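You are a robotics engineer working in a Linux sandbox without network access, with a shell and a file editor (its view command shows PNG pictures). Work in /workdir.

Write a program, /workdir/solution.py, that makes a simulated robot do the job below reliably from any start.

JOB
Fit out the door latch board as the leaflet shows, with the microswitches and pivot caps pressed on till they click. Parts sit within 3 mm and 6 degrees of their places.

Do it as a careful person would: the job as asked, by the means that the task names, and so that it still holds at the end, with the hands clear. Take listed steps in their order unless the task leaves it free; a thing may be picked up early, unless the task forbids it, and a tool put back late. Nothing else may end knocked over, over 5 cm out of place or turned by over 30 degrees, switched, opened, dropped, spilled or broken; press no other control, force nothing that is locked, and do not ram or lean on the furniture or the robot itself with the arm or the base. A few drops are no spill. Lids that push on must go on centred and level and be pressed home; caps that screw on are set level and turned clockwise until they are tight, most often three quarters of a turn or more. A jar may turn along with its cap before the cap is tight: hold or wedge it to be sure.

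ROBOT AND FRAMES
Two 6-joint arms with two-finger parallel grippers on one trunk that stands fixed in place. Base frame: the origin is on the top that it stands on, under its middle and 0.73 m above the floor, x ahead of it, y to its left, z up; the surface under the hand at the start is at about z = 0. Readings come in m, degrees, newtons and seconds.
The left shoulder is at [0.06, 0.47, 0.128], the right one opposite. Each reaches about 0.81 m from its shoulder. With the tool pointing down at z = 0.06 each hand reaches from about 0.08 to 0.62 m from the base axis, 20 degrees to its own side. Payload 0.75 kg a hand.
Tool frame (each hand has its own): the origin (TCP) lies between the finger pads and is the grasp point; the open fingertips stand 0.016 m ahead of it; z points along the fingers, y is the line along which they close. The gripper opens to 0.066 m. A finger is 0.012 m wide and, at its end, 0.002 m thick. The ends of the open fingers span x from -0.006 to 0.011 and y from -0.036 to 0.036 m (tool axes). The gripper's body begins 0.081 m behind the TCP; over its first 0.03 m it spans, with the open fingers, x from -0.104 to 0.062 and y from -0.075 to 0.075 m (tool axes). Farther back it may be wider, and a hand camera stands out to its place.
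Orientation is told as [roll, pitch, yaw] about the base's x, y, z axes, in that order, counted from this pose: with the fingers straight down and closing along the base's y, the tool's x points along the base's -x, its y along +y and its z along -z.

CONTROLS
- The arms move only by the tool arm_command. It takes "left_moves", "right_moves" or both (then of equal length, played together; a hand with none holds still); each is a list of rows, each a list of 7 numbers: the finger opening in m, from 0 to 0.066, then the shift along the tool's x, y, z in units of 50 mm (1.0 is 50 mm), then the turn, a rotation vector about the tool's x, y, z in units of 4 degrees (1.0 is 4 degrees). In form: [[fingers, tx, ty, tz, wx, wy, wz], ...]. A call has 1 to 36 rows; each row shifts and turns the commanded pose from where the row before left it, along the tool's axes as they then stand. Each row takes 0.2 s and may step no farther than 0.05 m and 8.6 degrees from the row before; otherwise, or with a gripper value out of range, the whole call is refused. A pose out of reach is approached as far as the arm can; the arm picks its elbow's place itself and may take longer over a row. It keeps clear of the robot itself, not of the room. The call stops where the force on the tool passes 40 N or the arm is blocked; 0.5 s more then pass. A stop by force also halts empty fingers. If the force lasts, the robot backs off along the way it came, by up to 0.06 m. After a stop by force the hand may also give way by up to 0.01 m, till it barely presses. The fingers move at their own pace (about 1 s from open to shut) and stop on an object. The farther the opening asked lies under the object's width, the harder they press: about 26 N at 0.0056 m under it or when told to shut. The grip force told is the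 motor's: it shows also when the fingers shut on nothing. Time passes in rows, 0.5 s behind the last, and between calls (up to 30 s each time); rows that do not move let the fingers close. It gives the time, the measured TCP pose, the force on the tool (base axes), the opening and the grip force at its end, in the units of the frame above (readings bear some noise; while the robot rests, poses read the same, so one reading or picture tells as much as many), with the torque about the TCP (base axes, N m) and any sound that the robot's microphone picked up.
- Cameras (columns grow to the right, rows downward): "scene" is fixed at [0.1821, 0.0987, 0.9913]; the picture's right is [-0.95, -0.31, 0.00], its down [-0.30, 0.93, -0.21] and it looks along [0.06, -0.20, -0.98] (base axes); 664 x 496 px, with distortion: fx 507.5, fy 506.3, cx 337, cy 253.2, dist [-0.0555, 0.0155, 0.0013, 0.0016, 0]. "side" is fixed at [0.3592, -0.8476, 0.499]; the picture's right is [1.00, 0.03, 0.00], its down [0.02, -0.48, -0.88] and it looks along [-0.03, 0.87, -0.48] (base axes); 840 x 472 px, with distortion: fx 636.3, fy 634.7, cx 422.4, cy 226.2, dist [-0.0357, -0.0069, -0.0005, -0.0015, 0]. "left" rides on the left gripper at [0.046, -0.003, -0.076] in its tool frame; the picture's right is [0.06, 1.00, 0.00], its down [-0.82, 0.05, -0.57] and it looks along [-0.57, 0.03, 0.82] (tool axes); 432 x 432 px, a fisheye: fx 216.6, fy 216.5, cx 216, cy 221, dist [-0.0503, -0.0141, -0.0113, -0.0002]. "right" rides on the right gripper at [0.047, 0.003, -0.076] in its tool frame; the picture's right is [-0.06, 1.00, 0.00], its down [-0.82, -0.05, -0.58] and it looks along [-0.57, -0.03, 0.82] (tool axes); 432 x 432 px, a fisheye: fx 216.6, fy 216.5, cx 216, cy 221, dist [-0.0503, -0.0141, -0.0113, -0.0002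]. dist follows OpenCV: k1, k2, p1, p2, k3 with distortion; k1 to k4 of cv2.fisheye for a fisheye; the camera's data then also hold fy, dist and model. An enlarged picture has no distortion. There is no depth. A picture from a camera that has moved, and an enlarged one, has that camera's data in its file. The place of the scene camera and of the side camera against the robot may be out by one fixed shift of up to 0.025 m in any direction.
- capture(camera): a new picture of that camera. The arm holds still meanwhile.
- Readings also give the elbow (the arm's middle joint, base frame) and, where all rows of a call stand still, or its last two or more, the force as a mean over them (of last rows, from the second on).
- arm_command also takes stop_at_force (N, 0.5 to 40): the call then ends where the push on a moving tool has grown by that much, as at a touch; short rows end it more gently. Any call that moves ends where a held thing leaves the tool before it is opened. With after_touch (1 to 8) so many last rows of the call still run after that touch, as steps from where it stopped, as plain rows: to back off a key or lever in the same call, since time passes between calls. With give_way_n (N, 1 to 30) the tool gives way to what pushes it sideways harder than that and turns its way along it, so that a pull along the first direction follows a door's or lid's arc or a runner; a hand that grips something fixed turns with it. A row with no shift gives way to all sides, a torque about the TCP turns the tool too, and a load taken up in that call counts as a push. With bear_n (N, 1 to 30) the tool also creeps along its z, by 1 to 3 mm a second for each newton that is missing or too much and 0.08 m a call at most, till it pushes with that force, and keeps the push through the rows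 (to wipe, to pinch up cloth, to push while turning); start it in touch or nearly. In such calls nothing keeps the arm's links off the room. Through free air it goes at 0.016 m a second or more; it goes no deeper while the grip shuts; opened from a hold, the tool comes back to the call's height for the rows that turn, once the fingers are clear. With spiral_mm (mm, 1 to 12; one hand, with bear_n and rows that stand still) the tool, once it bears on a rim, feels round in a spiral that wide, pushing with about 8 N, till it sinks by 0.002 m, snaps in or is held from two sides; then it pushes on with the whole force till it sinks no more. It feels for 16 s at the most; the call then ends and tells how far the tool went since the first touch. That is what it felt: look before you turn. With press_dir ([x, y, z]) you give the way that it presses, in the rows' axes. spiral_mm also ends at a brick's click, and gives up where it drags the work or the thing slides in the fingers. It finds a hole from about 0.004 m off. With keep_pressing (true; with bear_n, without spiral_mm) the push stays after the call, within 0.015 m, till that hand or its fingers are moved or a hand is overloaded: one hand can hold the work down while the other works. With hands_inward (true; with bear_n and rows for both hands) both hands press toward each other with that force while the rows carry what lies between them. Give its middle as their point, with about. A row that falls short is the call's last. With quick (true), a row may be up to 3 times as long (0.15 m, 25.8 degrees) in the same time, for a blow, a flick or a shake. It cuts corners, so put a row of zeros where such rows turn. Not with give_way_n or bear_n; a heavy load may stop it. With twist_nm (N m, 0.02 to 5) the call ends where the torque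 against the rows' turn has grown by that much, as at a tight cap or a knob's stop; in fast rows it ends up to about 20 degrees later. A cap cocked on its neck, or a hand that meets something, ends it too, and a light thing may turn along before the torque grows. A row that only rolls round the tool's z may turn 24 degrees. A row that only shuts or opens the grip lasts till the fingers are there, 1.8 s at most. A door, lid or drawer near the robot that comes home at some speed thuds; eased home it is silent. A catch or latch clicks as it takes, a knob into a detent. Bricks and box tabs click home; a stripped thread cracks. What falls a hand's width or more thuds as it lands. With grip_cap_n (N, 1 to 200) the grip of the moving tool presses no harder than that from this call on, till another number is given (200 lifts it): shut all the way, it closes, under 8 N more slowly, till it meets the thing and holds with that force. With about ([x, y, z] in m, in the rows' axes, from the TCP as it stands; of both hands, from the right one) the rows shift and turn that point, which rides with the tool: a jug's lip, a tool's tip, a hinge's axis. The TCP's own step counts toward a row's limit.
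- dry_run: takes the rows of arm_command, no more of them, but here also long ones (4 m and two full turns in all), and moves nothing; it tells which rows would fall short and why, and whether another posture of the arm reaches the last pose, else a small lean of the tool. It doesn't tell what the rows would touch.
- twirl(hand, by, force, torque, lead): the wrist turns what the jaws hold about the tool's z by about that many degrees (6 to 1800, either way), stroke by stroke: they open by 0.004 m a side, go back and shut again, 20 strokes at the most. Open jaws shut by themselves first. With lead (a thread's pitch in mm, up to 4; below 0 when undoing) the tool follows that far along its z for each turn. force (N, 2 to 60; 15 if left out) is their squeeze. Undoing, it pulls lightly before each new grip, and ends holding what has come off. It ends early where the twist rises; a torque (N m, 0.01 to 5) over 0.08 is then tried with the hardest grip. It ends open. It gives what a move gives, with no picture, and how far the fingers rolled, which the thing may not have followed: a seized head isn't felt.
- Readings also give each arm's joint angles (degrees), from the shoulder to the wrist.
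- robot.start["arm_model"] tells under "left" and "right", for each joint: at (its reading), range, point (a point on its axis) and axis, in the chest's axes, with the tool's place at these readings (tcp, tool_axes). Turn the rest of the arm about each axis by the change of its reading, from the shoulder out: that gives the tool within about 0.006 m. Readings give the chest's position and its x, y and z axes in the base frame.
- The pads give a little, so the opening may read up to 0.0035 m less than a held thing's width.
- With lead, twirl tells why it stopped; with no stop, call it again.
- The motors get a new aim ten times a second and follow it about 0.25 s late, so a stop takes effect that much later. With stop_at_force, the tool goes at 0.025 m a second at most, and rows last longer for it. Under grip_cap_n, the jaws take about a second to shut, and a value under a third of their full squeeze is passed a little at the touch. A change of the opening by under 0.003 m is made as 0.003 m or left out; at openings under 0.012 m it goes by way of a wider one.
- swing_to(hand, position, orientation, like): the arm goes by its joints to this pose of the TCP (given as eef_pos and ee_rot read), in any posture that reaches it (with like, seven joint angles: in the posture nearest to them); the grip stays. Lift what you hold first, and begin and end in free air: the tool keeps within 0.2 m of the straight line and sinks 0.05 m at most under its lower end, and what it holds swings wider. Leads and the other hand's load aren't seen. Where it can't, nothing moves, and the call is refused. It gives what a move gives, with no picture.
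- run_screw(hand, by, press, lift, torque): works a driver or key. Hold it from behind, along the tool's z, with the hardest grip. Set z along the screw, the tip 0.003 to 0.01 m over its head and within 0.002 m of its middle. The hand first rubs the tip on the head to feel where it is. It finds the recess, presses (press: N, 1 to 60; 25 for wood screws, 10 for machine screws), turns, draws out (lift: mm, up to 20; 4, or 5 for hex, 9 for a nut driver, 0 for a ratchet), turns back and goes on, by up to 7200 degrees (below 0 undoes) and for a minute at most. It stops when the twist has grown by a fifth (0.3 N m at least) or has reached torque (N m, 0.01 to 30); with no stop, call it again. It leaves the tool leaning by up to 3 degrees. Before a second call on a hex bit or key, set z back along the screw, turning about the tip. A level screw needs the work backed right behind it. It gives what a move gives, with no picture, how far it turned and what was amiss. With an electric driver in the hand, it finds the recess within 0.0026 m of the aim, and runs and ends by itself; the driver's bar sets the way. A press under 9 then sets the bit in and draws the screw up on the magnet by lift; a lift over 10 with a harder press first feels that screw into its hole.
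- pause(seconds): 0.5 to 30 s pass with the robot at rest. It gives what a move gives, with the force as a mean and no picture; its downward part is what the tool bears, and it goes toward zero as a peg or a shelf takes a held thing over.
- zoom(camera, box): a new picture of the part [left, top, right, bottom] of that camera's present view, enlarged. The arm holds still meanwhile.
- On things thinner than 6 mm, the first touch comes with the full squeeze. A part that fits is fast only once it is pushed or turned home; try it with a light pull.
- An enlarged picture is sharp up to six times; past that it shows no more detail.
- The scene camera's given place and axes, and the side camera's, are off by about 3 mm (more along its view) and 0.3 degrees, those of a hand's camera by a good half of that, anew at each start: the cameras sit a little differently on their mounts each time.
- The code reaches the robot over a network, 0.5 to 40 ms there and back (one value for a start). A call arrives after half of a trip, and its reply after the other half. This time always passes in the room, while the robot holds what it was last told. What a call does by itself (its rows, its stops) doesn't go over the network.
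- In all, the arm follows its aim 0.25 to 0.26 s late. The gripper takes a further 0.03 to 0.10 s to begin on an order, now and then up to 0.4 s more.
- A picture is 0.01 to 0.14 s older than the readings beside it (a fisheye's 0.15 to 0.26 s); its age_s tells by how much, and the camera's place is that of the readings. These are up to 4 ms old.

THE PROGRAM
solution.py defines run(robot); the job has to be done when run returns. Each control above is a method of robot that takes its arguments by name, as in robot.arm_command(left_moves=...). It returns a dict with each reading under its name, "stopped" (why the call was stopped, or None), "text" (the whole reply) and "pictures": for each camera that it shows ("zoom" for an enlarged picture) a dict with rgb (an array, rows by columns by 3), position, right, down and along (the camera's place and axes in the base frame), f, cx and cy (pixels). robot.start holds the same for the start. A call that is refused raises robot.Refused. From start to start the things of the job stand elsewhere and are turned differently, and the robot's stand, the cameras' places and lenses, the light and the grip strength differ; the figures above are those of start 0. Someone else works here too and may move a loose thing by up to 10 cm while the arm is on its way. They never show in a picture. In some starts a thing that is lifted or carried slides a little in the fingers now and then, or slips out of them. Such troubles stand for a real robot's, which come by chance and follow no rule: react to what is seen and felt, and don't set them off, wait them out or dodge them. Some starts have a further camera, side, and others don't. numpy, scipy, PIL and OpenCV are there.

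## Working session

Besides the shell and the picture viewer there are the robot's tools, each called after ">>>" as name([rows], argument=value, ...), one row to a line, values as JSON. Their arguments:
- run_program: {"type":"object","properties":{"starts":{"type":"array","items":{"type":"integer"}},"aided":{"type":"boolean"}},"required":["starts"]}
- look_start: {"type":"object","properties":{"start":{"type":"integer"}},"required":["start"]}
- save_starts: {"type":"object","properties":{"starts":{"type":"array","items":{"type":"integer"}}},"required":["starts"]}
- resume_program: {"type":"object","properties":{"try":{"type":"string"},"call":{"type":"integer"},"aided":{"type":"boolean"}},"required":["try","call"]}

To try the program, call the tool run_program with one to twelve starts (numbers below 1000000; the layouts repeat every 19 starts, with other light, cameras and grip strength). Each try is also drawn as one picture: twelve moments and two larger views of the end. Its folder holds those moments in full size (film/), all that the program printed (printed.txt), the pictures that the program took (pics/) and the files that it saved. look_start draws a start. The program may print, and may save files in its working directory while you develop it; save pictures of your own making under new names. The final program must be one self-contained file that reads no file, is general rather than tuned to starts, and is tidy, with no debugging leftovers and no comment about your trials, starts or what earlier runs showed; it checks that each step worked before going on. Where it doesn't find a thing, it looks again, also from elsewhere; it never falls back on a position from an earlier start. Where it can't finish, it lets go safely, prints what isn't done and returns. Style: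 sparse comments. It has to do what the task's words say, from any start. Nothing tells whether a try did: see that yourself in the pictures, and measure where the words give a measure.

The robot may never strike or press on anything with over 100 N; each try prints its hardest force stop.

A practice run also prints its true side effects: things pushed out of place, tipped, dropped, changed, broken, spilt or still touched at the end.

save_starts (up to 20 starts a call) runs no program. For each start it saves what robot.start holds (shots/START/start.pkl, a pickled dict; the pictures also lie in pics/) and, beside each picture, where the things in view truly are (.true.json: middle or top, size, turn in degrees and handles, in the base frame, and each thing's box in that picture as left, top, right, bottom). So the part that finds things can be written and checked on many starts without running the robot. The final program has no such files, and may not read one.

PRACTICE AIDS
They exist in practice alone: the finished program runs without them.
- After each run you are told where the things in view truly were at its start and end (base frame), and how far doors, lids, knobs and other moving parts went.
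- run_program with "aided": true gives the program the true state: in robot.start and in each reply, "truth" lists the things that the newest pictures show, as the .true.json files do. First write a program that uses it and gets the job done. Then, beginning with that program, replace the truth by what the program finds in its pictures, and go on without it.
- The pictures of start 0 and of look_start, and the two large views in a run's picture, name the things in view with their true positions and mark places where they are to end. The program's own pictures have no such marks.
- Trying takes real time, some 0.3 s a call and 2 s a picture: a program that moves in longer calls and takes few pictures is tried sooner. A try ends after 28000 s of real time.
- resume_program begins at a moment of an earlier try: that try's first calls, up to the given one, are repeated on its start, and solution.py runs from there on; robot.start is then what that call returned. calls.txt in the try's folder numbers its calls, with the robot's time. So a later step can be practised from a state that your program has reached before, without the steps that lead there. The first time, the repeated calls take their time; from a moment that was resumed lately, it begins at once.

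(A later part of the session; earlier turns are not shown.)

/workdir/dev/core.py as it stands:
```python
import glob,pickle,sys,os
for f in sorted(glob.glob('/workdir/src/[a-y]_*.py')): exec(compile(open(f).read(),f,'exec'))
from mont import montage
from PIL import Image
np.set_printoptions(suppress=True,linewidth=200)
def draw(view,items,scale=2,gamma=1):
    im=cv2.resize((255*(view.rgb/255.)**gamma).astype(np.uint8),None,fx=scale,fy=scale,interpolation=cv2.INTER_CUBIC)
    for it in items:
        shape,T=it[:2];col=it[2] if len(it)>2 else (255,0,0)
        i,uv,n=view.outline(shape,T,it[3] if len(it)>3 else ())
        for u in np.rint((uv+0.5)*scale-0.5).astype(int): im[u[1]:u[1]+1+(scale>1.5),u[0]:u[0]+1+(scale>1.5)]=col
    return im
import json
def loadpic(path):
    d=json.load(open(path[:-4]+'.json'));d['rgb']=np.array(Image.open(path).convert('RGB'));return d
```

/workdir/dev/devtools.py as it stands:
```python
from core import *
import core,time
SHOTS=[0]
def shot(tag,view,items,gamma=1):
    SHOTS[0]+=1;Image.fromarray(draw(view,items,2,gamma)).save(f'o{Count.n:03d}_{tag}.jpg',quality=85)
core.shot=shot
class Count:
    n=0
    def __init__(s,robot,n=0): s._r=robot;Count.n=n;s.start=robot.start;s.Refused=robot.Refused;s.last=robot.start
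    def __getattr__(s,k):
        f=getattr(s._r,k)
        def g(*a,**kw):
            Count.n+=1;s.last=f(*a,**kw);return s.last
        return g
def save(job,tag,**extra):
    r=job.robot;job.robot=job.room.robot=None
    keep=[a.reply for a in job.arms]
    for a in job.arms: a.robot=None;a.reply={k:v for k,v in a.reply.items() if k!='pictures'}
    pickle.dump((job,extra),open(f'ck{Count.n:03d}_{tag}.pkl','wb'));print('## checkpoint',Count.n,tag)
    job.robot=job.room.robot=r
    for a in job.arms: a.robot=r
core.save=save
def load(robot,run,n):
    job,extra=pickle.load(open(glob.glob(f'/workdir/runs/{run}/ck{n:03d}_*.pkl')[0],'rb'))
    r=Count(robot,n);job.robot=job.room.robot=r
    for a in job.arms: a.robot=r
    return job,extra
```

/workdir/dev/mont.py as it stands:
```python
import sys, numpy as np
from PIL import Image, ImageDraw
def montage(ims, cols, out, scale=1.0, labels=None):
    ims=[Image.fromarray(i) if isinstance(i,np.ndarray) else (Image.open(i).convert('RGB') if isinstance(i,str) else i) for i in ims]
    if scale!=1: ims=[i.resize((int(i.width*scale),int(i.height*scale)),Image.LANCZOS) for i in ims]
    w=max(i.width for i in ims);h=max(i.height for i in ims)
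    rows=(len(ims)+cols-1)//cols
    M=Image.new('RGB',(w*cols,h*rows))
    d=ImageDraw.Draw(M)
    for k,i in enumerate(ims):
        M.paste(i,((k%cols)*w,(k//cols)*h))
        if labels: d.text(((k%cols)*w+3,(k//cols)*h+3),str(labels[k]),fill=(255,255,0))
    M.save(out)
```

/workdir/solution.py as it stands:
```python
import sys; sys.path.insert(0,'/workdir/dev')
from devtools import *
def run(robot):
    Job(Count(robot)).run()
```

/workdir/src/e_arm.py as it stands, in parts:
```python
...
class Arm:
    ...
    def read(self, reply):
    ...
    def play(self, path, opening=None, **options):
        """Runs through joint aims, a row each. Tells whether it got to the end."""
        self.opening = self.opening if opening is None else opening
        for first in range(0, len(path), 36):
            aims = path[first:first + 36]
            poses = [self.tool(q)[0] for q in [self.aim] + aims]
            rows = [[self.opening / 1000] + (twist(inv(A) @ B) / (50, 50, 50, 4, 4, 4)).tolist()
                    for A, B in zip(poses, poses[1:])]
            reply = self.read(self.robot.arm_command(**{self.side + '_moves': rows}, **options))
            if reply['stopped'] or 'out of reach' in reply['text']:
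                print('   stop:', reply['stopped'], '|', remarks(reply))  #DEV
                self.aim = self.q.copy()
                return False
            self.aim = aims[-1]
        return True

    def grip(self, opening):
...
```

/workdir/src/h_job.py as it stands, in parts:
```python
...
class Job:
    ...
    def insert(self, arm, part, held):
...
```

>>> run_program(starts=[14], aided=true)

```text
start 14: the program ran to its end; ended at 607 s after 572 calls; force stops 0; side effects: none; picture: runs/015_start14/film.png
truly, at the start (base frame, m): orange latch lever middle [0.294, -0.206, 0.007], turned 117.0 degrees; yellow latch lever middle [0.485, -0.046, 0.007], turned -71.0 degrees; grey microswitch middle [0.237, 0.172, 0.006], turned -102.0 degrees; red microswitch middle [0.448, 0.076, 0.006], turned -47.0 degrees; blue microswitch middle [0.219, 0.0, 0.006], turned -105.0 degrees; pivot cap middle [0.356, -0.219, 0.006], turned -15.0 degrees; pivot cap middle [0.418, -0.178, 0.006], turned 143.0 degrees; diode carton middle [0.639, -0.34, 0.025], turned -99.0 degrees; fan wheel middle [0.374, 0.381, 0.024], turned -90.0 degrees; terminal cover middle [0.259, 0.39, 0.007], turned -90.0 degrees; leaflet middle [0.651, 0.019, 0.133], turned -85.0 degrees; coupler carton middle [0.629, -0.47, 0.03], turned -87.0 degrees; orange thrust collar middle [0.259, 0.445, 0.004], turned -90.0 degrees; foot carton middle [0.739, -0.33, 0.025], turned -86.0 degrees; thumb nut middle [0.389, 0.48, 0.01], turned -90.0 degrees; blue spacer middle [0.259, 0.49, 0.01], turned -90.0 degrees
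truly, at the end (base frame, m): orange latch lever middle [0.351, 0.084, 0.023], turned -90.0 degrees; yellow latch lever middle [0.352, -0.039, 0.023], turned -90.0 degrees; grey microswitch middle [0.378, 0.093, 0.025], turned -90.0 degrees; red microswitch middle [0.36, 0.007, 0.025], turned -90.0 degrees; blue microswitch middle [0.379, -0.069, 0.025], turned -90.0 degrees; pivot cap middle [0.345, 0.06, 0.037], turned -110.0 degrees; pivot cap middle [0.345, -0.032, 0.037], turned 63.0 degrees; terminal cover middle [0.259, 0.39, 0.007], turned -90.0 degrees; orange thrust collar middle [0.259, 0.445, 0.004], turned -90.0 degrees; blue spacer middle [0.259, 0.49, 0.01], turned -90.0 degrees; blue spacer middle [0.259, 0.535, 0.01], turned -90.0 degrees; fan wheel middle [0.374, 0.381, 0.024], turned -90.0 degrees; gold bearing strap middle [0.324, 0.51, 0.006], turned -95.0 degrees; thumb nut middle [0.389, 0.48, 0.01], turned -90.0 degrees; thumb nut middle [0.389, 0.535, 0.01], turned -90.0 degrees; fan bracket middle [0.354, 0.66, 0.049], turned -90.0 degrees
-0.5 -0.  -0.   0.1]
   at grip [ 0.4  0.5  1.9  0.2 -0.1 -0.1] [-0.3 -2.6 -0.3]
   gap 14.0 
   held 0.83 [ 0.64  0.03  0.59  0.05 -0.21  1.25] gap 14.0
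   held 0.79 [ 0.27 -0.12 -0.52 -0.48  0.01  0.03] gap 14.0
   board 0.86 [ 0.1   0.01  0.21 -0.01 -0.01 -0.02]
## checkpoint 408 hover
   thread (0.1 -2.2 10.4 F3)(0.6 -0.7 0.6 F2)(0.8 -0.0 -0.8 F1)(0.3 -0.2 -5.5 F0)
   press (15.7 F0)(13.4 F0)(13.2 F2)(12.8 F3)(8.9 F3)(5.2 F2)(-0.3 F-0)(-0.2 F8)(-0.2 F9)(-0.2 F9)(-0.4 F13) False [-0.7  0.6 13.4]
   board 0.84 [-0.04 -0.03  0.21 -0.04  0.09 -0.07]
   check 0.63 [ 0.3  0.2 -0.1  0.3 -0.1  0.1]
first pivot cap [ 336. -213.    0.] right relay 4.0 lean 0
   lying 0.68 [ 0.3  0.  -0.3 -0.  -0.   0. ]
   lying 0.69 [-0.2 -0.1 -0.5 -0.  -0.  -0. ]
   at grip [-0.8  0.5  1.3  0.2 -0.1  0.3] [1.1 0.8 0.3]
   gap 13.700000000000001 
   held 0.74 [-0.03 -0.09  1.01  0.2  -0.82 -3.58] gap 13.7
   held 0.75 [ 0.03 -0.06 -0.07 -0.42 -0.06  3.55] gap 13.7
first pivot cap [160.   0.  -3.] left direct 0.0 lean 0
   lying 0.89 [ 0.4  0.9 -0.7  0.  -0.   0.1]
   lying 0.81 [ 0.3  0.   0.1 -0.  -0.  -0. ]
   at grip [ 1.5  0.2  3.6 -0.1 -0.2  0.3] [ 0.6 -2.3 -0.2]
   gap 13.700000000000001 
   held 0.8 [-0.02  0.07  0.38 -0.59 -0.78  3.56] gap 13.7
   held 0.77 [ 0.11 -0.04 -0.32  0.02 -0.    0.  ] gap 13.7
   board 0.87 [-0.01 -0.39 -0.1   0.06  0.   -0.04]
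## checkpoint 498 hover
   thread (2.3 1.9 21.7 F1)(-0.6 0.7 16.6 F2)(-1.2 0.4 13.9 F2)(-2.3 1.2 7.7 F2)(0.3 1.4 4.5 F2)(-0.3 0.9 3.3 F2)(0.5 -0.4 2.6 F2)(1.0 -0.5 -1.4 F1)(0.7 -0.5 -1.6 F3)(0.5 -0.1 -3.5 F2)
    heard: snap 543.9
   press (3.7 F2)(1.5 F6)(1.4 F7)(1.4 F12)(1.3 F15)(1.1 F18)(-0.5 F22) True [-2.   3.  22.3]
   board 0.87 [-0.04 -0.27  0.18  0.09 -0.06  0.  ]
   check 0.9 [ 0.2 -0.1  0.4  0.2 -0.4 -0. ]
second pivot cap [ 399. -172.    0.] right direct 0.0 lean 0
   lying 0.71 [-0.3  0.4 -0.1 -0.  -0.   0.1]
   lying 0.69 [-0.4  0.1 -0.5 -0.  -0.   0. ]
   at grip [ 1.5  0.2  0.7 -0.2  0.  -0.3] [-1.3  0.   1. ]
   gap 14.0 
   held 0.78 [ 0.24 -0.08  0.66  0.09 -0.88 -3.56] gap 14.0
   held 0.81 [ 0.02 -0.01 -0.03 -0.01  0.06 -3.53] gap 14.0
   board 0.85 [ 0.11 -0.09  0.34 -0.03  0.01 -0.03]
## checkpoint 548 hover
   thread (0.1 1.4 9.2 F2)(0.9 0.2 -2.0 F0)(0.7 -0.3 -4.3 F1)
    heard: snap 591.1
   press (2.9 F1)(1.6 F4)(1.6 F6)(1.5 F9)(1.5 F8)(1.5 F10)(1.4 F14)(1.2 F16)(-0.1 F18) True [ -6.1 -12.   18.2]
   board 0.83 [-0.18 -0.01  0.24  0.01  0.06 -0.03]
   check 0.72 [ 0.4 -0.1  0.1  0.1 -0.5  0. ]
```

```bash
cd /workdir; cat $(ls -d runs/* | tail -1)/printed.txt | grep -v '   cal' | cut -c1-420 | head -90
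```

```text
board 0.84 [339.1  26.2   7.2  -0.2   0.2 -90. ]
   fingers 0.64 [ 0.6 -2.7  0.3  0.  -0.  -0.2]
   trim [-17.2   9.8  -0.   -0.9  -0.6   0.2   3.6   0.2  -0.4  -0.3  -0.    0.   -0.   -0.   -0. ] [0.4 0.5 0.3 0.2 0.3 0.5] [0.85 0.9  0.88 0.83 0.89 0.88]
   fingers 0.64 [-0.4 -0.4 -0.1 -0.  -0.   0.1]
   trim [-13.8   1.9   0.4  -0.8  -0.4   0.3   3.3   1.1  -1.9  -0.3   0.1   0.1   0.1  -0.1   0. ] [0.2 0.2 0.3 0.3 0.3 0.5] [0.7  0.78 0.81 0.84 0.8  0.74]
## checkpoint 75 cal
grey microswitch [ 220.  182. -102.] left direct 0.0 lean 0
   lying 0.94 [ 0.2  1.3  1.1 -0.  -0.   0.3]
   lying 0.93 [ 0.2  0.  -1.1 -0.   0.  -0.1]
   at grip [-0.1 -0.5 -0.7  0.1 -0.  -0. ] [ 1.  -1.   1.9]
   gap 16.8 
   held 0.83 [-0.44  0.07  0.82 -0.01 -0.02  0.06] gap 16.8
   held 0.91 [-0.    0.06 -0.01 -0.04 -0.03  0.33] gap 16.8
   board 0.85 [ 0.11  0.05 -0.03  0.09  0.11 -0.06]
## checkpoint 97 hover
   thread (3.2 1.2 23.0 F1)(1.1 -0.1 18.4 F2)(0.1 -0.6 14.4 F3)(0.0 -0.3 11.9 F2)(-1.6 0.3 3.4 F1)(-1.5 -0.2 2.6 F1)(0.4 -0.7 2.7 F0)(-0.1 0.6 0.7 F1)(0.3 1.0 0.4 F2)(0.3 1.1 -0.0 F3)(-0.0 0.8 -1.9 F3)(-0.3 0.4 -5.2 F4)
    heard: snap 121.0
   press (2.1 F4)(2.0 F7)(1.9 F14)(1.9 F17)(1.8 F19)(0.9 F21) True [-4.8  5.1 21.2]
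   board 0.82 [-0.26 -0.18 -0.2   0.11  0.13 -0.  ]
   check 0.85 [-0.2  0.   1.   0.3  0.   0.2]
red microswitch [423.  79.  43.] left direct 0.0 lean 0
   lying 0.95 [ 0.3 -0.4  2.5  0.  -0.  -0.1]
   lying 0.95 [ 0.  -0.   0.2  0.  -0.   0. ]
   at grip [-1.1 -0.2 -0.7 -0.   0.  -0. ] [ 0.4 -0.7  1.1]
   gap 16.8 
   held 0.95 [ 0.23  0.01 -0.47 -0.3  -0.33 -0.06] gap 16.8
   held 0.89 [ 0.03  0.06 -0.11  0.29  0.1   0.18] gap 16.8
   board 0.91 [ 0.03  0.11 -0.17  0.04  0.68 -0.02]
## checkpoint 150 hover
   thread (1.5 -1.6 21.4 F2)(0.9 -0.6 14.9 F2)(1.6 1.1 7.3 F0)(0.2 0.9 -0.7 F0)(0.1 0.8 -0.9 F1)(-0.6 -0.1 -3.3 F1)
    heard: snap 171.0
   press (4.0 F1)(2.9 F1)(1.7 F3)(1.6 F6)(1.7 F8)(1.6 F11)(1.4 F11)(1.4 F16)(1.2 F20)(0.3 F20) True [-8.3 13.3 20.5]
   board 0.85 [-0.02 -0.01  0.04 -0.    0.14 -0.01]
   check 0.93 [-0.  -0.   0.4 -0.  -0.5 -0.1]
blue microswitch [ 202.   10. -105.] right direct 0.0 lean 0
   lying 0.9 [-0.9 -0.4  2.2  0.  -0.   0.1]
   lying 0.85 [-0.2  0.2 -0.5  0.  -0.   0. ]
   at grip [ 0.2  0.6  1.5  0.1 -0.   0.4] [-0.2 -0.9  1.3]
   gap 16.8 
   held 0.85 [ 0.17 -0.02 -0.09  0.16 -0.16 -0.13] gap 16.8
   held 0.87 [ 0.16 -0.09 -0.2  -0.72 -0.29 -0.17] gap 16.8
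   board 0.74 [-0.09  0.16  0.27 -0.17 -0.22 -0.04]
## checkpoint 202 hover
   thread (1.6 -1.5 19.4 F3)(0.4 1.1 14.9 F2)(-0.7 1.7 9.7 F1)(1.1 -1.7 7.6 F2)(-1.1 -1.0 3.3 F2)(-1.8 -0.8 2.0 F2)(-2.0 -0.8 1.3 F1)(-2.0 -0.5 -0.2 F2)(-1.5 -0.6 -0.1 F6)(0.9 -0.8 -0.6 F6)(0.9 -0.2 -3.1 F1)
    heard: snap 227.3
   press (4.2 F1)(1.8 F2)(1.5 F7)(1.2 F10)(1.1 F16)(1.0 F18)(0.1 F18) True [ -9.7 -13.1  17.6]
   board 0.76 [-0.18  0.04  0.32 -0.16 -0.09 -0.09]
   check 0.82 [-0.2 -0.2  0.5  0.1  0.2  0.2]
orange latch lever [ 270. -177.  117.] right relay 4.0 lean 0
   lying 0.18 [  0.1 -39.9  -0.3  -0.    0.  179.3]
orange latch lever: the orange latch lever is not where it was
## checkpoint 235 setback
orange latch lever [ 224. -232.   76.] right relay 4.0 lean 0
   lying 0.86 [ 0.3 -0.1  0.6  0.   0.   0.2]
   lying 0.82 [-0.   0.  -0.3  0.  -0.  -0. ]
   at grip [ 0.6 -0.4  0.8 -0.2 -0.3  0.1] [0.4 1.4 2.7]
   gap 14.0 
   held 0.86 [-0.15 -0.17  0.21 -0.78 -0.39 -0.05] gap 14.0
   held 0.87 [ 0.02 -0.   -0.07 -0.33 -0.01  0.05] gap 14.0
orange latch lever [192.  22.  76.] left direct 0.0 lean 0
   lying 0.86 [ 1.1  1.  -0.3  0.   0.  -0.5]
   lying 0.84 [ 0.1 -0.   0.1  0.  -0.  -0.1]
   at grip [ 0.4  0.4 -0.7  0.1  0.2 -0.1] [0.5 0.1 2.4]
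   gap 14.0 
   held 0.9 [-0.18 -0.01  0.58 -0.94 -0.1   0.64] gap 14.0
   held 0.88 [ 0.04 -0.02  0.32  0.14 -0.38 -0.03] gap 14.0
   board 0.89 [-0.03 -0.35  0.1   0.09 -0.04 -0.02]
## checkpoint 312 hover
   thread (3.4 1.1 22.2 F2)(0.0 0.6 17.8 F2)(-0.5 0.6 14.5 F2)(-0.8 0.3 9.8 F2)(-1.1 0.3 6.3 F1)(-1.0 2.2 3.2 F3)(-0.9 2.2 1.1 F2)(-0.9 2.0 0.7 F8)(-1.0 2.0 0.7 F6)(0.0 -1.1 0.5 F3)(-0.1 -1.0 0.4 F2)(0.0 -0.0 -0.9 F3)(0.1 -0.0 -3.0 F1)
   press (18.2 F1)(14.7 F2)(9.9 F2)(6.1 F1)(3.3 F3)(1.0 F6)(1.0 F10)(0.9 F11) False [ 0.5  1.  10.9]
   board 0.89 [-0.09 -0.26 -0.14  0.14  0.03 -0.02]
   check 0.78 [-0.2 -0.2  0.1  0.  -0.3  0.2]
yellow latch lever [458. -35. -71.] right relay 5.0 lean 6
   lying 0.78 [-1.5  0.5  1.5 -0.  -0.   0. ]
   lying 0.78 [-0.2  0.8 -0.  -0.  -0.   0. ]
   at grip [ 1.4 -0.1  1.8  0.1 -0.3  0.1] [-6.5 -7.8 -0.4]
   gap 14.0 
   held 0.67 [ 0.73  0.23  0.44  2.58 -0.12 -0.05] gap 14.0
   held 0.8 [ 0.1   0.26 -0.14  2.4  -0.06  0.27] gap 14.0
yellow latch lever [214. -73. -71.] right direct 0.0 lean 0
   lying 0.8 [ 0.1 -0.3  1.2 -0.  -0.  -0. ]
   lying 0.81 [-0.5  0.3 -0.5 -0.  -0.   0.1]
   at grip [ 0.4  0.5  1.9  0.2 -0.1 -0.1] [-0.3 -2.6 -0.3]
   gap 14.0 
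   held 0.83 [ 0.64  0.03  0.59  0.05 -0.21  1.25] gap 14.0
   held 0.79 [ 0.27 -0.12 -0.52 -0.48  0.01  0.03] gap 14.0
   board 0.86 [ 0.1   0.01  0.21 -0.01 -0.01 -0.02]
## checkpoint 408 hover
   thread (0.1 -2.2 10.4 F3)(0.6 -0.7 0.6 F2)(0.8 -0.0 -0.8 F1)(0.3 -0.2 -5.5 F0)
   press (15.7 F0)(13.4 F0)(13.2 F2)(12.8 F3)(8.9 F3)(5.2 F2)(-0.3 F-0)(-0.2 F8)(-0.2 F9)(-0.2 F9)(-0.4 F13) False [-0.7  0.6 13.4]
```

View /workdir/runs/015_start14/film.png

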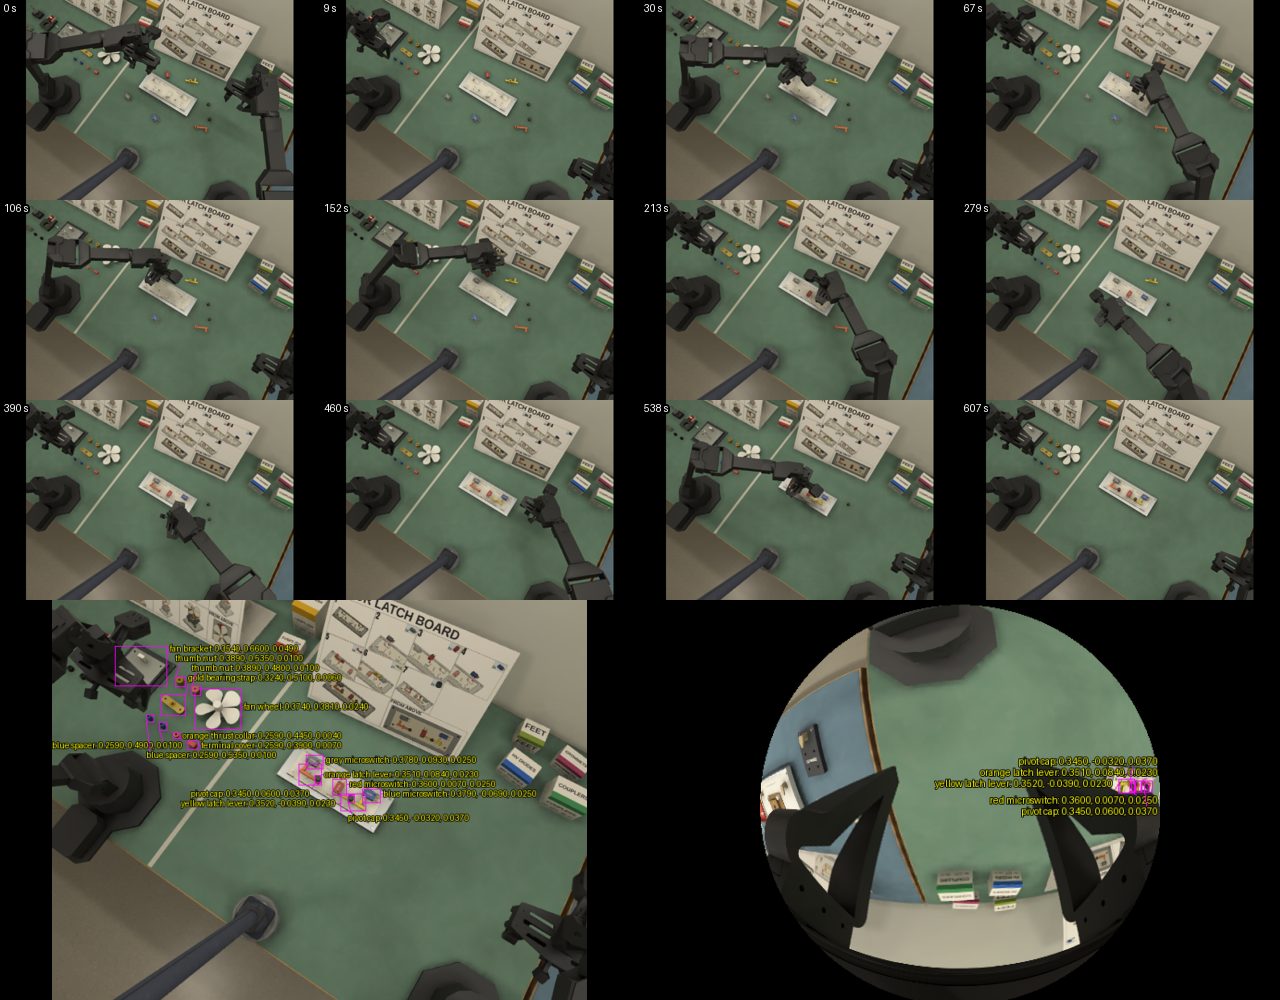

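```bash
cd /workdir; python - <<'E'
p='/workdir/src/e_arm.py';s=open(p).read()
s=s.replace("            self.aim = aims[-1]\n","            self.aim = aims[-1]\n            LOG.append((self.side, self.aim, self.q, self.force, reply[self.side + '_ft_torque'], reply['t']))  #DEV\n")
open(p,'w').write(s)
E
cat >> dev/core.py <<'E'
LOG=[]
E
cat > dev/main.py <<'E'
import sys; sys.path.insert(0,'/workdir/dev')
from devtools import *
def run(robot):
    job=Job(Count(robot))
    try: job.run()
    finally:
        pickle.dump(LOG,open('log.pkl','wb'))
        open('end.txt','w').write('\n'.join(f'{p.name} {p.fitted}' for p in job.room.parts))
        print('FITTED',sum(p.fitted for p in job.room.parts),'\n'+'.'*1500)
E
cp dev/main.py solution.py
```

```text
(no output)
```

>>> run_program(starts=[0,1,2,3,4,5], aided=true)

```text
start 0: the program ran to its end; ended at 327 s after 297 calls; force stops 0; side effects: latch orange is still touched; picture: runs/016_start0/film.png
truly, at the start (base frame, m): orange latch lever middle [0.469, -0.185, 0.007], turned 72.0 degrees; yellow latch lever middle [0.178, -0.028, 0.007], turned 116.0 degrees; grey microswitch middle [0.295, 0.135, 0.006], turned 68.0 degrees; red microswitch middle [0.149, -0.175, 0.006], turned 32.0 degrees; blue microswitch middle [0.442, 0.171, 0.006], turned 56.0 degrees; pivot cap middle [0.488, -0.047, 0.006], turned -14.0 degrees; pivot cap middle [0.193, -0.365, 0.006], turned 98.0 degrees; fan wheel middle [0.374, 0.281, 0.024], turned -90.0 degrees; terminal cover middle [0.259, 0.29, 0.007], turned -90.0 degrees; leaflet middle [0.649, -0.09, 0.133], turned -98.0 degrees; orange thrust collar middle [0.259, 0.345, 0.004], turned -90.0 degrees; thumb nut middle [0.389, 0.38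, 0.01], turned -90.0 degrees; fuse carton middle [0.639, 0.24, 0.018], turned -84.0 degrees; blue spacer middle [0.259, 0.39, 0.01], turned -90.0 degrees; gold bearing strap middle [0.324, 0.41, 0.006], turned -95.0 degrees; thumb nut middle [0.389, 0.435, 0.01], turned -90.0 degrees
truly, at the end (base frame, m): orange latch lever middle [0.35, -0.017, 0.056], turned -80.0 degrees; yellow latch lever middle [0.178, -0.028, 0.007], turned 116.0 degrees; grey microswitch middle [0.379, -0.007, 0.025], turned -90.0 degrees; red microswitch middle [0.36, -0.093, 0.025], turned -90.0 degrees; blue microswitch middle [0.379, -0.169, 0.025], turned -90.0 degrees; pivot cap middle [0.488, -0.047, 0.006], turned -14.0 degrees; pivot cap middle [0.193, -0.365, 0.006], turned 98.0 degrees; blue spacer middle [0.259, 0.435, 0.01], turned -90.0 degrees; blue spacer middle [0.259, 0.39, 0.01], turned -90.0 degrees; orange thrust collar middle [0.259, 0.345, 0.004], turned -90.0 degrees; gold bearing strap middle [0.324, 0.41, 0.006], turned -95.0 degrees; terminal cover middle [0.259, 0.29, 0.007], turned -90.0 degrees; thumb nut middle [0.389, 0.435, 0.01], turned -90.0 degrees; leaflet middle [0.649, -0.09, 0.133], turned -98.0 degrees; fan bracket middle [0.354, 0.56, 0.049], turned -90.0 degrees; thumb nut middle [0.389, 0.38, 0.01], turned -90.0 degrees
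 0.2   0.19 -0.36  0.19] gap 17.0
   held 0.9 [ 0.   -0.07 -0.11 -0.02  0.14 -0.33] gap 17.0
   board 0.87 [ 0.3  -0.    0.7   0.01  0.08  0.04]
## checkpoint 250 hover
   thread (-5.2 0.0 19.2 F1)(-0.3 0.5 15.3 F2)(0.0 0.4 11.9 F3)(0.4 -0.1 7.9 F2)(0.9 -0.2 3.3 F1)(2.7 -2.1 0.2 F1)(0.8 0.0 0.3 F4)(-0.2 0.3 -3.5 F1)
    heard: snap 288.6
   press (3.8 F1)(2.2 F2)(1.9 F11)(1.5 F15)(1.5 F19)(1.3 F24)(0.3 F29) True [-10.   -8.7  28.9]
   board 0.89 [-0.01 -0.05  0.19  0.05  0.17 -0.03]
   check 0.91 [-0.1  0.1  0.6  1.  -0.1  0.4]
orange latch lever [ 476. -176.   71.] right direct 0.0 lean 0
   lying 0.88 [-1.2  0.1  0.8  0.   0.   0.1]
   lying 0.85 [-0.1  0.2 -0.1  0.  -0.  -0.1]
   at grip [ 0.2  0.9  1.5  0.  -0.1  0.1] [-1.8 -0.3  1.2]
   gap 13.799999999999999 
   held 0.88 [-0.21 -0.11  0.45 -0.6  -0.57  1.2 ] gap 13.8
   held 0.36 [ 0.03 -0.43 -0.01 -0.83 -0.31  0.54] gap 13.8
orange latch lever: the orange latch lever is not seen in the hand
## checkpoint 297 setback
FITTED 3 
.........................................................................................................................................................................................................................................................................................................................................................................................................................................................................................................................................................................................................................................................................................................................................................................................................................................................................................................................................................................................................................................................................................................................................................................................................................................................................................................................................................................................................................................................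...................................................................................................

start 1: the program ran to its end; ended at 584 s after 534 calls; force stops 0; side effects: none; picture: runs/016_start1/film.png
truly, at the start (base frame, m): orange latch lever middle [0.446, -0.112, 0.007], turned 119.0 degrees; yellow latch lever middle [0.454, 0.213, 0.007], turned -106.0 degrees; grey microswitch middle [0.236, 0.159, 0.006], turned 168.0 degrees; red microswitch middle [0.173, 0.127, 0.006], turned -53.0 degrees; blue microswitch middle [0.262, 0.016, 0.006], turned 145.0 degrees; pivot cap middle [0.38, -0.236, 0.006], turned 130.0 degrees; pivot cap middle [0.384, -0.166, 0.006], turned -96.0 degrees; leaflet middle [0.653, 0.125, 0.133], turned -89.0 degrees; fan wheel middle [0.374, 0.431, 0.024], turned -90.0 degrees; terminal cover middle [0.259, 0.44, 0.007], turned -90.0 degrees; diode carton middle [0.639, -0.29, 0.025], turned -99.0 degrees; orange thrust collar middle [0.259, 0.495, 0.004], turned -90.0 degrees; thumb nut middle [0.389, 0.53, 0.01], turned -90.0 degrees
truly, at the end (base frame, m): orange latch lever middle [0.351, 0.133, 0.023], turned -90.0 degrees; yellow latch lever middle [0.351, 0.01, 0.023], turned -90.0 degrees; grey microswitch middle [0.378, 0.143, 0.025], turned -90.0 degrees; red microswitch middle [0.36, 0.057, 0.025], turned -90.0 degrees; blue microswitch middle [0.379, -0.019, 0.025], turned -90.0 degrees; pivot cap middle [0.345, 0.11, 0.037], turned 41.0 degrees; pivot cap middle [0.345, 0.018, 0.037], turned 174.0 degrees; terminal cover middle [0.259, 0.44, 0.007], turned -90.0 degrees; orange thrust collar middle [0.259, 0.495, 0.004], turned -90.0 degrees; blue spacer middle [0.259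, 0.54, 0.01], turned -90.0 degrees; fan wheel middle [0.374, 0.431, 0.024], turned -90.0 degrees; blue spacer middle [0.259, 0.585, 0.01], turned -90.0 degrees; gold bearing strap middle [0.324, 0.56, 0.006], turned -95.0 degrees; thumb nut middle [0.389, 0.53, 0.01], turned -90.0 degrees; thumb nut middle [0.389, 0.585, 0.01], turned -90.0 degrees; fan bracket middle [0.354, 0.71, 0.049], turned -90.0 degrees
3 F20) True [-7.2  8.5 19.5]
   board 0.83 [-0.03 -0.1  -0.    0.2  -0.02 -0.01]
   check 0.85 [ 0.3 -0.   0.4  0.1 -0.4 -0. ]
second pivot cap [ 384. -182.    0.] right direct 0.0 lean 0
   lying 0.75 [ 0.9 -0.6  0.6 -0.  -0.  -0.1]
   lying 0.86 [-0.2 -0.2  0.3 -0.  -0.1 -0. ]
   at grip [ 0.4  0.5  2.6  0.3 -0.1  0.1] [ 2.3  0.7 -0.8]
   gap 13.799999999999999 
   held 0.76 [-0.14 -0.12  0.35 -0.06 -0.77 -0.06] gap 13.8
   held 0.79 [ 0.03  0.03 -0.01  0.22 -0.12 -3.54] gap 13.8
   board 0.89 [-0.03  0.    0.2   0.08  0.06  0.03]
## checkpoint 504 hover
   thread (-1.1 1.3 20.9 F2)(1.6 -0.7 13.7 F-1)(-1.5 0.7 8.6 F1)(0.1 -0.4 6.2 F-2)(-1.9 1.1 0.8 F1)(-1.1 0.8 -0.2 F6)(0.9 -0.6 -1.0 F2)(0.7 -0.9 -0.9 F0)(-0.7 0.3 -1.1 F1)(0.2 -0.4 -2.9 F-0)
    heard: snap 568.6
   press (4.3 F-0)(1.8 F5)(1.6 F9)(1.6 F13)(1.5 F14)(1.6 F13)(1.6 F16)(1.3 F20)(-0.2 F20) True [ -9.  -13.8  19.9]
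   board 0.89 [-0.09 -0.11  0.18  0.05  0.12  0.01]
   check 0.75 [ 0.3 -0.1  0.4  0.2 -0.7  0. ]
FITTED 7 
............................................................................................................................................................................................................................................................................................................................................................................................................................................................................................................................................................................................................................................................................................................................................................................................................................................................................................................................................................................................................................................................................................................................................................................................................................................................................................................................................................................................................................................................................................................................................................

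start 2: the program ran to its end; ended at 297 s after 291 calls; force stops 0; side effects: none; picture: runs/016_start2/film.png
truly, at the start (base frame, m): orange latch lever middle [0.25, -0.2, 0.007], turned 6.0 degrees; yellow latch lever middle [0.224, 0.164, 0.007], turned 30.0 degrees; grey microswitch middle [0.155, 0.201, 0.006], turned -88.0 degrees; red microswitch middle [0.45, -0.143, 0.006], turned -78.0 degrees; blue microswitch middle [0.483, 0.108, 0.006], turned 73.0 degrees; pivot cap middle [0.144, 0.143, 0.006], turned 63.0 degrees; pivot cap middle [0.397, -0.118, 0.006], turned -66.0 degrees; fan wheel middle [0.374, 0.431, 0.024], turned -90.0 degrees; leaflet middle [0.645, 0.023, 0.133], turned -89.0 degrees; terminal cover middle [0.259, 0.44, 0.007], turned -90.0 degrees; fuse carton middle [0.639, 0.39, 0.018], turned -84.0 degrees; orange thrust collar middle [0.259, 0.495, 0.004], turned -90.0 degrees; thumb nut middle [0.389, 0.53, 0.01], turned -90.0 degrees; diode carton middle [0.639, -0.29, 0.025], turned -99.0 degrees; blue spacer middle [0.259, 0.54, 0.01], turned -90.0 degrees; gold bearing strap middle [0.324, 0.56, 0.006], turned -95.0 degrees
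truly, at the end (base frame, m): orange latch lever middle [0.25, -0.2, 0.007], turned 6.0 degrees; yellow latch lever middle [0.224, 0.164, 0.007], turned 30.0 degrees; grey microswitch middle [0.379, 0.143, 0.025], turned -90.0 degrees; red microswitch middle [0.36, 0.056, 0.025], turned -90.0 degrees; blue microswitch middle [0.379, -0.019, 0.025], turned -90.0 degrees; pivot cap middle [0.144, 0.143, 0.006], turned 63.0 degrees; pivot cap middle [0.397, -0.118, 0.006], turned -66.0 degrees; leaflet middle [0.645, 0.023, 0.133], turned -89.0 degrees; new mica cover middle [0.389, -0.685, 0.006], turned -86.0 degrees; diode carton middle [0.639, -0.29, 0.025], turned -99.0 degrees; foot carton middle [0.739, -0.28, 0.025], turned -86.0 degrees
-1)(-1.2 -0.5 1.6 F2)(-1.2 -0.4 1.6 F1)(1.2 0.4 2.7 F-0)(0.6 0.2 4.6 F-0)(0.0 -0.1 4.7 F-2)(-1.0 0.6 0.5 F-0)(-2.0 0.0 0.3 F4)(0.1 0.8 -0.1 F0)(0.1 0.3 -1.1 F0)(0.6 0.5 -0.2 F-2)(-0.3 -0.4 -5.5 F5)
    heard: snap 286.6
   press (1.8 F5)(1.8 F7)(1.7 F9)(1.7 F12)(1.6 F14)(1.6 F14)(1.6 F14)(1.5 F18)(1.6 F21)(1.6 F22)(1.3 F24)(0.5 F30) True [-5.4  7.5 30.3]
   board 0.82 [-0.42  0.37 -0.25 -0.05 -0.04 -0.04]
   check 0.88 [-0.  -0.   0.8  0.6  0.3  0.1]
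orange latch lever [ 262. -178.    6.] right relay 4.0 lean 0
orange latch lever: out of reach
## checkpoint 289 setback
orange latch lever: out of reach
## checkpoint 291 setback
orange latch lever: out of reach
## checkpoint 291 setback
orange latch lever: out of reach
## checkpoint 291 setback
orange latch lever: out of reach
## checkpoint 291 setback
orange latch lever: out of reach
## checkpoint 291 setback
orange latch lever: out of reach
## checkpoint 291 setback
orange latch lever: out of reach
## checkpoint 291 setback
FITTED 3 
............................................................................................................................................................................................................................................................................................................................................................................................................................................................................................................................................................................................................................................................................................................................................................................................................................................................................................................................................................................................................................................................................................................................................................................................................................................................................................................................................................................................................................................................................................................................................................

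start 3: the program ran to its end; ended at 573 s after 523 calls; force stops 0; side effects: none; picture: runs/016_start3/film.png
truly, at the start (base frame, m): orange latch lever middle [0.477, -0.047, 0.007], turned 37.0 degrees; yellow latch lever middle [0.466, 0.112, 0.007], turned 30.0 degrees; grey microswitch middle [0.342, 0.215, 0.006], turned -120.0 degrees; red microswitch middle [0.466, -0.167, 0.006], turned -52.0 degrees; blue microswitch middle [0.224, -0.012, 0.006], turned 111.0 degrees; pivot cap middle [0.275, -0.015, 0.006], turned 16.0 degrees; pivot cap middle [0.517, -0.212, 0.006], turned 159.0 degrees; fan wheel middle [0.374, 0.381, 0.024], turned -90.0 degrees; terminal cover middle [0.259, 0.39, 0.007], turned -90.0 degrees; diode carton middle [0.639, -0.34, 0.025], turned -99.0 degrees; leaflet middle [0.651, 0.022, 0.133], turned -89.0 degrees; orange thrust collar middle [0.259, 0.445, 0.004], turned -90.0 degrees; thumb nut middle [0.389, 0.48, 0.01], turned -90.0 degrees; blue spacer middle [0.259, 0.49, 0.01], turned -90.0 degrees; coupler carton middle [0.629, -0.47, 0.03], turned -87.0 degrees; fuse carton middle [0.639, 0.34, 0.018], turned -84.0 degrees
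truly, at the end (base frame, m): orange latch lever middle [0.351, 0.083, 0.023], turned -90.0 degrees; yellow latch lever middle [0.352, -0.039, 0.023], turned -90.0 degrees; grey microswitch middle [0.379, 0.093, 0.025], turned -90.0 degrees; red microswitch middle [0.36, 0.007, 0.025], turned -90.0 degrees; blue microswitch middle [0.379, -0.069, 0.025], turned -90.0 degrees; pivot cap middle [0.345, -0.032, 0.037], turned -74.0 degrees; pivot cap middle [0.345, 0.06, 0.037], turned 83.0 degrees; blue spacer middle [0.259, 0.49, 0.01], turned -90.0 degrees; orange thrust collar middle [0.259, 0.445, 0.004], turned -90.0 degrees; terminal cover middle [0.259, 0.39, 0.007], turned -90.0 degrees; blue spacer middle [0.259, 0.535, 0.01], turned -90.0 degrees; gold bearing strap middle [0.324, 0.51, 0.006], turned -95.0 degrees; fan wheel middle [0.374, 0.381, 0.024], turned -90.0 degrees; thumb nut middle [0.389, 0.48, 0.01], turned -90.0 degrees; thumb nut middle [0.389, 0.535, 0.01], turned -90.0 degrees; fan bracket middle [0.354, 0.66, 0.049], turned -90.0 degrees
)
    heard: snap 507.2
   press (3.7 F2)(1.4 F5)(1.3 F11)(1.2 F14)(0.6 F17) True [-3.   3.2 17.2]
   board 0.84 [-0.12 -0.14 -0.15  0.11  0.02 -0.05]
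   check 0.86 [ 0.3 -0.1  0.2  0.3 -0.2  0. ]
second pivot cap [286. -32.   0.] right direct 0.0 lean 0
   lying 0.77 [-0.7 -0.   0.4  0.  -0.  -0. ]
   lying 0.76 [ 0.1  0.2  0.5  0.  -0.   0. ]
   at grip [ 0.4  0.7  1.2  0.2  0.  -0.2] [ 0.  -1.6  1.4]
   gap 13.700000000000001 
   held 0.83 [-0.   -0.03 -0.18  0.19 -0.7  -3.58] gap 13.7
   held 0.76 [ 0.01 -0.04 -0.01 -0.28 -0.02  3.55] gap 13.7
   board 0.9 [ 0.23 -0.05  0.23  0.06  0.03  0.01]
## checkpoint 498 hover
   thread (-3.6 -1.8 20.2 F2)(-1.1 0.8 16.1 F2)(0.6 -0.8 7.9 F2)(-0.3 0.1 7.7 F1)(0.6 0.7 2.1 F0)(0.5 0.9 1.9 F2)(0.4 0.8 -2.3 F1)(0.6 0.3 -2.5 F1)(0.6 0.1 -3.6 F1)
    heard: snap 558.6
   press (3.6 F1)(1.8 F6)(1.7 F12)(1.5 F12)(0.9 F12) True [-5.9 -8.3 12.4]
   board 0.89 [-0.28 -0.05  0.05  0.01  0.07  0.03]
   check 0.75 [ 0.3 -0.1  0.5  0.2 -0.6 -0. ]
FITTED 7 
............................................................................................................................................................................................................................................................................................................................................................................................................................................................................................................................................................................................................................................................................................................................................................................................................................................................................................................................................................................................................................................................................................................................................................................................................................................................................................................................................................................................................................................................................................................................................................

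start 4: the program ran to its end; ended at 306 s after 222 calls; force stops 0; side effects: none; picture: runs/016_start4/film.png
truly, at the start (base frame, m): orange latch lever middle [0.417, 0.011, 0.007], turned 106.0 degrees; yellow latch lever middle [0.213, -0.042, 0.007], turned -89.0 degrees; grey microswitch middle [0.1, 0.017, 0.006], turned 83.0 degrees; red microswitch middle [0.28, -0.281, 0.006], turned 173.0 degrees; blue microswitch middle [0.406, 0.091, 0.006], turned 47.0 degrees; pivot cap middle [0.401, -0.196, 0.006], turned -173.0 degrees; pivot cap middle [0.263, -0.399, 0.006], turned 152.0 degrees; leaflet middle [0.624, -0.034, 0.133], turned -88.0 degrees; fan wheel middle [0.324, 0.331, 0.024], turned -90.0 degrees; diode carton middle [0.589, -0.39, 0.025], turned -99.0 degrees; terminal cover middle [0.209, 0.34, 0.007], turned -90.0 degrees; fuse carton middle [0.589, 0.29, 0.018], turned -84.0 degrees; coupler carton middle [0.579, -0.52, 0.03], turned -87.0 degrees; foot carton middle [0.689, -0.38, 0.025], turned -86.0 degrees; orange thrust collar middle [0.209, 0.395, 0.004], turned -90.0 degrees; thumb nut middle [0.339, 0.43, 0.01], turned -90.0 degrees
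truly, at the end (base frame, m): orange latch lever middle [0.417, 0.011, 0.007], turned 106.0 degrees; yellow latch lever middle [0.213, -0.042, 0.007], turned -89.0 degrees; grey microswitch middle [0.085, 0.019, 0.006], turned 85.0 degrees; red microswitch middle [0.28, -0.281, 0.006], turned 173.0 degrees; blue microswitch middle [0.406, 0.091, 0.006], turned 47.0 degrees; pivot cap middle [0.401, -0.196, 0.006], turned -173.0 degrees; pivot cap middle [0.263, -0.399, 0.006], turned 152.0 degrees; terminal cover middle [0.209, 0.34, 0.007], turned -90.0 degrees; fan wheel middle [0.324, 0.331, 0.024], turned -90.0 degrees; orange thrust collar middle [0.209, 0.395, 0.004], turned -90.0 degrees
kpoint 135 setback
grey microswitch [97.  5. 85.] left relay 10.9 lean 24
   lying 0.52 [  -8.3   14.8   -2.2    0.     0.  -176.2]
   stop: None | 
grey microswitch: the arm was stopped
## checkpoint 151 setback
grey microswitch [97.  5. 85.] left relay 10.9 lean 24
   lying 0.51 [  -8.2   14.9   -1.9    0.     0.  -176.1]
   stop: None | 
grey microswitch: the arm was stopped
## checkpoint 167 setback
grey microswitch [97.  5. 85.] left relay 10.9 lean 24
   lying 0.53 [  -8.2   14.8   -2.     0.     0.  -176.1]
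   stop: None | 
grey microswitch: the arm was stopped
## checkpoint 183 setback
grey microswitch [97.  5. 85.] left relay 10.9 lean 24
   lying 0.52 [  -8.3   14.8   -2.1    0.1    0.  -176.2]
   stop: None | 
grey microswitch: the arm was stopped
## checkpoint 199 setback
grey microswitch [97.  5. 85.] left relay 10.9 lean 24
   lying 0.51 [  -8.2   15.    -2.3    0.     0.  -176.1]
   stop: None | 
grey microswitch: the arm was stopped
## checkpoint 215 setback
FITTED 0 
............................................................................................................................................................................................................................................................................................................................................................................................................................................................................................................................................................................................................................................................................................................................................................................................................................................................................................................................................................................................................................................................................................................................................................................................................................................................................................................................................................................................................................................................................................................................................................

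start 5: the program ran to its end; ended at 382 s after 320 calls; force stops 0; side effects: none; picture: runs/016_start5/film.png
truly, at the start (base frame, m): orange latch lever middle [0.47, -0.178, 0.007], turned 161.0 degrees; yellow latch lever middle [0.366, 0.229, 0.007], turned -168.0 degrees; grey microswitch middle [0.44, 0.201, 0.006], turned -147.0 degrees; red microswitch middle [0.223, -0.086, 0.006], turned 175.0 degrees; blue microswitch middle [0.24, 0.212, 0.006], turned -167.0 degrees; pivot cap middle [0.12, -0.024, 0.006], turned 2.0 degrees; pivot cap middle [0.276, -0.143, 0.006], turned -134.0 degrees; fan wheel middle [0.374, 0.381, 0.024], turned -90.0 degrees; terminal cover middle [0.259, 0.39, 0.007], turned -90.0 degrees; leaflet middle [0.646, 0.035, 0.133], turned -93.0 degrees; orange thrust collar middle [0.259, 0.445, 0.004], turned -90.0 degrees; diode carton middle [0.639, -0.34, 0.025], turned -99.0 degrees; thumb nut middle [0.389, 0.48, 0.01], turned -90.0 degrees; blue spacer middle [0.259, 0.49, 0.01], turned -90.0 degrees
truly, at the end (base frame, m): orange latch lever middle [0.47, -0.178, 0.007], turned 161.0 degrees; yellow latch lever middle [0.366, 0.229, 0.007], turned -168.0 degrees; grey microswitch middle [0.378, 0.093, 0.025], turned -90.0 degrees; red microswitch middle [0.36, 0.007, 0.025], turned -90.0 degrees; blue microswitch middle [0.181, -0.016, 0.006], turned -168.0 degrees; pivot cap middle [0.12, -0.024, 0.006], turned 2.0 degrees; pivot cap middle [0.276, -0.143, 0.006], turned -134.0 degrees; terminal cover middle [0.259, 0.39, 0.007], turned -90.0 degrees; orange thrust collar middle [0.259, 0.445, 0.004], turned -90.0 degrees; blue spacer middle [0.259, 0.49, 0.01], turned -90.0 degrees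; blue spacer middle [0.259, 0.535, 0.01], turned -90.0 degrees; fan wheel middle [0.374, 0.381, 0.024], turned -90.0 degrees; gold bearing strap middle [0.324, 0.51, 0.006], turned -95.0 degrees; thumb nut middle [0.389, 0.48, 0.01], turned -90.0 degrees; thumb nut middle [0.389, 0.535, 0.01], turned -90.0 degrees; fan bracket middle [0.354, 0.66, 0.049], turned -90.0 degrees

blue microswitch [ 187.    1. -168.] right direct 0.0 lean 0
   lying 0.31 [ -2.2 -15.1   0.   -0.    0.    1.3]
blue microswitch: the blue microswitch is not where it was
## checkpoint 261 setback
blue microswitch [ 187.    1. -168.] right direct 0.0 lean 0
   lying 0.29 [ -2.4 -15.2  -0.3  -0.    0.    1.1]
blue microswitch: the blue microswitch is not where it was
## checkpoint 274 setback
blue microswitch [ 187.    1. -168.] right direct 0.0 lean 0
   lying 0.3 [ -2.4 -15.2  -0.4  -0.    0.    1.1]
blue microswitch: the blue microswitch is not where it was
## checkpoint 288 setback
blue microswitch [ 187.    1. -168.] right direct 0.0 lean 0
   lying 0.3 [ -2.3 -15.1  -0.2  -0.    0.    1.2]
blue microswitch: the blue microswitch is not where it was
## checkpoint 301 setback
blue microswitch [ 187.    1. -168.] right direct 0.0 lean 0
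   lying 0.26 [ -2.2 -15.3  -0.3  -0.    0.    1.1]
blue microswitch: the blue microswitch is not where it was
## checkpoint 314 setback
FITTED 2 
............................................................................................................................................................................................................................................................................................................................................................................................................................................................................................................................................................................................................................................................................................................................................................................................................................................................................................................................................................................................................................................................................................................................................................................................................................................................................................................................................................................................................................................................................................................................................................
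```

```bash
cd /workdir; for d in runs/016*; do echo == $d; grep -E "direct|relay|: |stop|FITTED|Error" $d/printed.txt | grep -v "heard: snap" | cut -c1-200; done
```

```text
== runs/016_start0
grey microswitch [285. 121.  68.] left direct 0.0 lean 0
red microswitch [ 143. -190.  122.] right direct 0.0 lean 0
blue microswitch [431. 158.  56.] left relay 4.0 lean 0
blue microswitch [216.  -5.  56.] right direct 0.0 lean 0
orange latch lever [ 476. -176.   71.] right direct 0.0 lean 0
orange latch lever: the orange latch lever is not seen in the hand
FITTED 3 
== runs/016_start1
grey microswitch [239. 139. 168.] left direct 0.0 lean 0
red microswitch [167. 108.  37.] left direct 0.0 lean 0
blue microswitch [265.  -6. 146.] right direct 0.0 lean 0
orange latch lever [ 440. -104.  119.] right relay 4.0 lean 0
orange latch lever [173.  25. 119.] left direct 0.0 lean 0
yellow latch lever [ 448.  207. -106.] left direct 0.0 lean 0
first pivot cap [ 380. -252.   -0.] right relay 4.0 lean 0
first pivot cap [179.  -1.  -3.] left direct 0.0 lean 0
second pivot cap [ 384. -182.    0.] right direct 0.0 lean 0
FITTED 7 
== runs/016_start2
grey microswitch [143. 232. -88.] left direct 0.0 lean 0
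red microswitch [ 431. -116.   12.] right relay 4.0 lean 0
red microswitch [154.   1.  12.] left direct 0.0 lean 0
blue microswitch [467. 130.  73.] left direct 2.3 lean 0
orange latch lever [ 262. -178.    6.] right relay 4.0 lean 0
orange latch lever: out of reach
orange latch lever: out of reach
orange latch lever: out of reach
orange latch lever: out of reach
orange latch lever: out of reach
orange latch lever: out of reach
orange latch lever: out of reach
orange latch lever: out of reach
FITTED 3 
== runs/016_start3
grey microswitch [ 356.  202. -120.] left direct 0.0 lean 0
red microswitch [ 472. -185.   38.] right direct 0.0 lean 0
blue microswitch [235. -33. 111.] right direct 0.0 lean 0
orange latch lever [512. -54.  38.] right relay 6.0 lean 12
orange latch lever [203.   9.  37.] left direct 0.0 lean 0
yellow latch lever [474.  87.  30.] left direct 0.6 lean 0
first pivot cap [ 530. -229.    0.] right relay 4.0 lean 0
first pivot cap [180.   1.  57.] left direct 0.0 lean 0
second pivot cap [286. -32.   0.] right direct 0.0 lean 0
FITTED 7 
== runs/016_start4
grey microswitch [112.   3.  83.] left relay 8.3 lean 18
grey microswitch: the fingers missed the grey microswitch
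grey microswitch [105.   4.  85.] left relay 9.3 lean 18
grey microswitch: the fingers missed the grey microswitch
grey microswitch [97.  5. 85.] left relay 10.9 lean 24
   stop: None | 
grey microswitch: the arm was stopped
grey microswitch [97.  5. 85.] left relay 10.9 lean 24
   stop: None | 
grey microswitch: the arm was stopped
grey microswitch [97.  5. 85.] left relay 10.9 lean 24
   stop: None | 
grey microswitch: the arm was stopped
grey microswitch [97.  5. 85.] left relay 10.9 lean 24
   stop: None | 
grey microswitch: the arm was stopped
grey microswitch [97.  5. 85.] left relay 10.9 lean 24
   stop: None | 
grey microswitch: the arm was stopped
grey microswitch [97.  5. 85.] left relay 10.9 lean 24
   stop: None | 
grey microswitch: the arm was stopped
FITTED 0 
== runs/016_start5
grey microswitch [ 447.  220. -148.] left direct 0.0 lean 0
red microswitch [226. -64. -95.] left direct 0.3 lean 0
blue microswitch [ 246.  229. -167.] left relay 4.0 lean 0
blue microswitch [ 185.   -1. -167.] right direct 0.0 lean 0
blue microswitch: the blue microswitch is not where it was
blue microswitch [ 187.    1. -168.] right direct 0.0 lean 0
blue microswitch: the blue microswitch is not where it was
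blue microswitch [ 187.    1. -168.] right direct 0.0 lean 0
blue microswitch: the blue microswitch is not where it was
blue microswitch [ 187.    1. -168.] right direct 0.0 lean 0
blue microswitch: the blue microswitch is not where it was
blue microswitch [ 187.    1. -168.] right direct 0.0 lean 0
blue microswitch: the blue microswitch is not where it was
blue microswitch [ 187.    1. -168.] right direct 0.0 lean 0
blue microswitch: the blue microswitch is not where it was
blue microswitch [ 187.    1. -168.] right direct 0.0 lean 0
blue microswitch: the blue microswitch is not where it was
FITTED 2 
```

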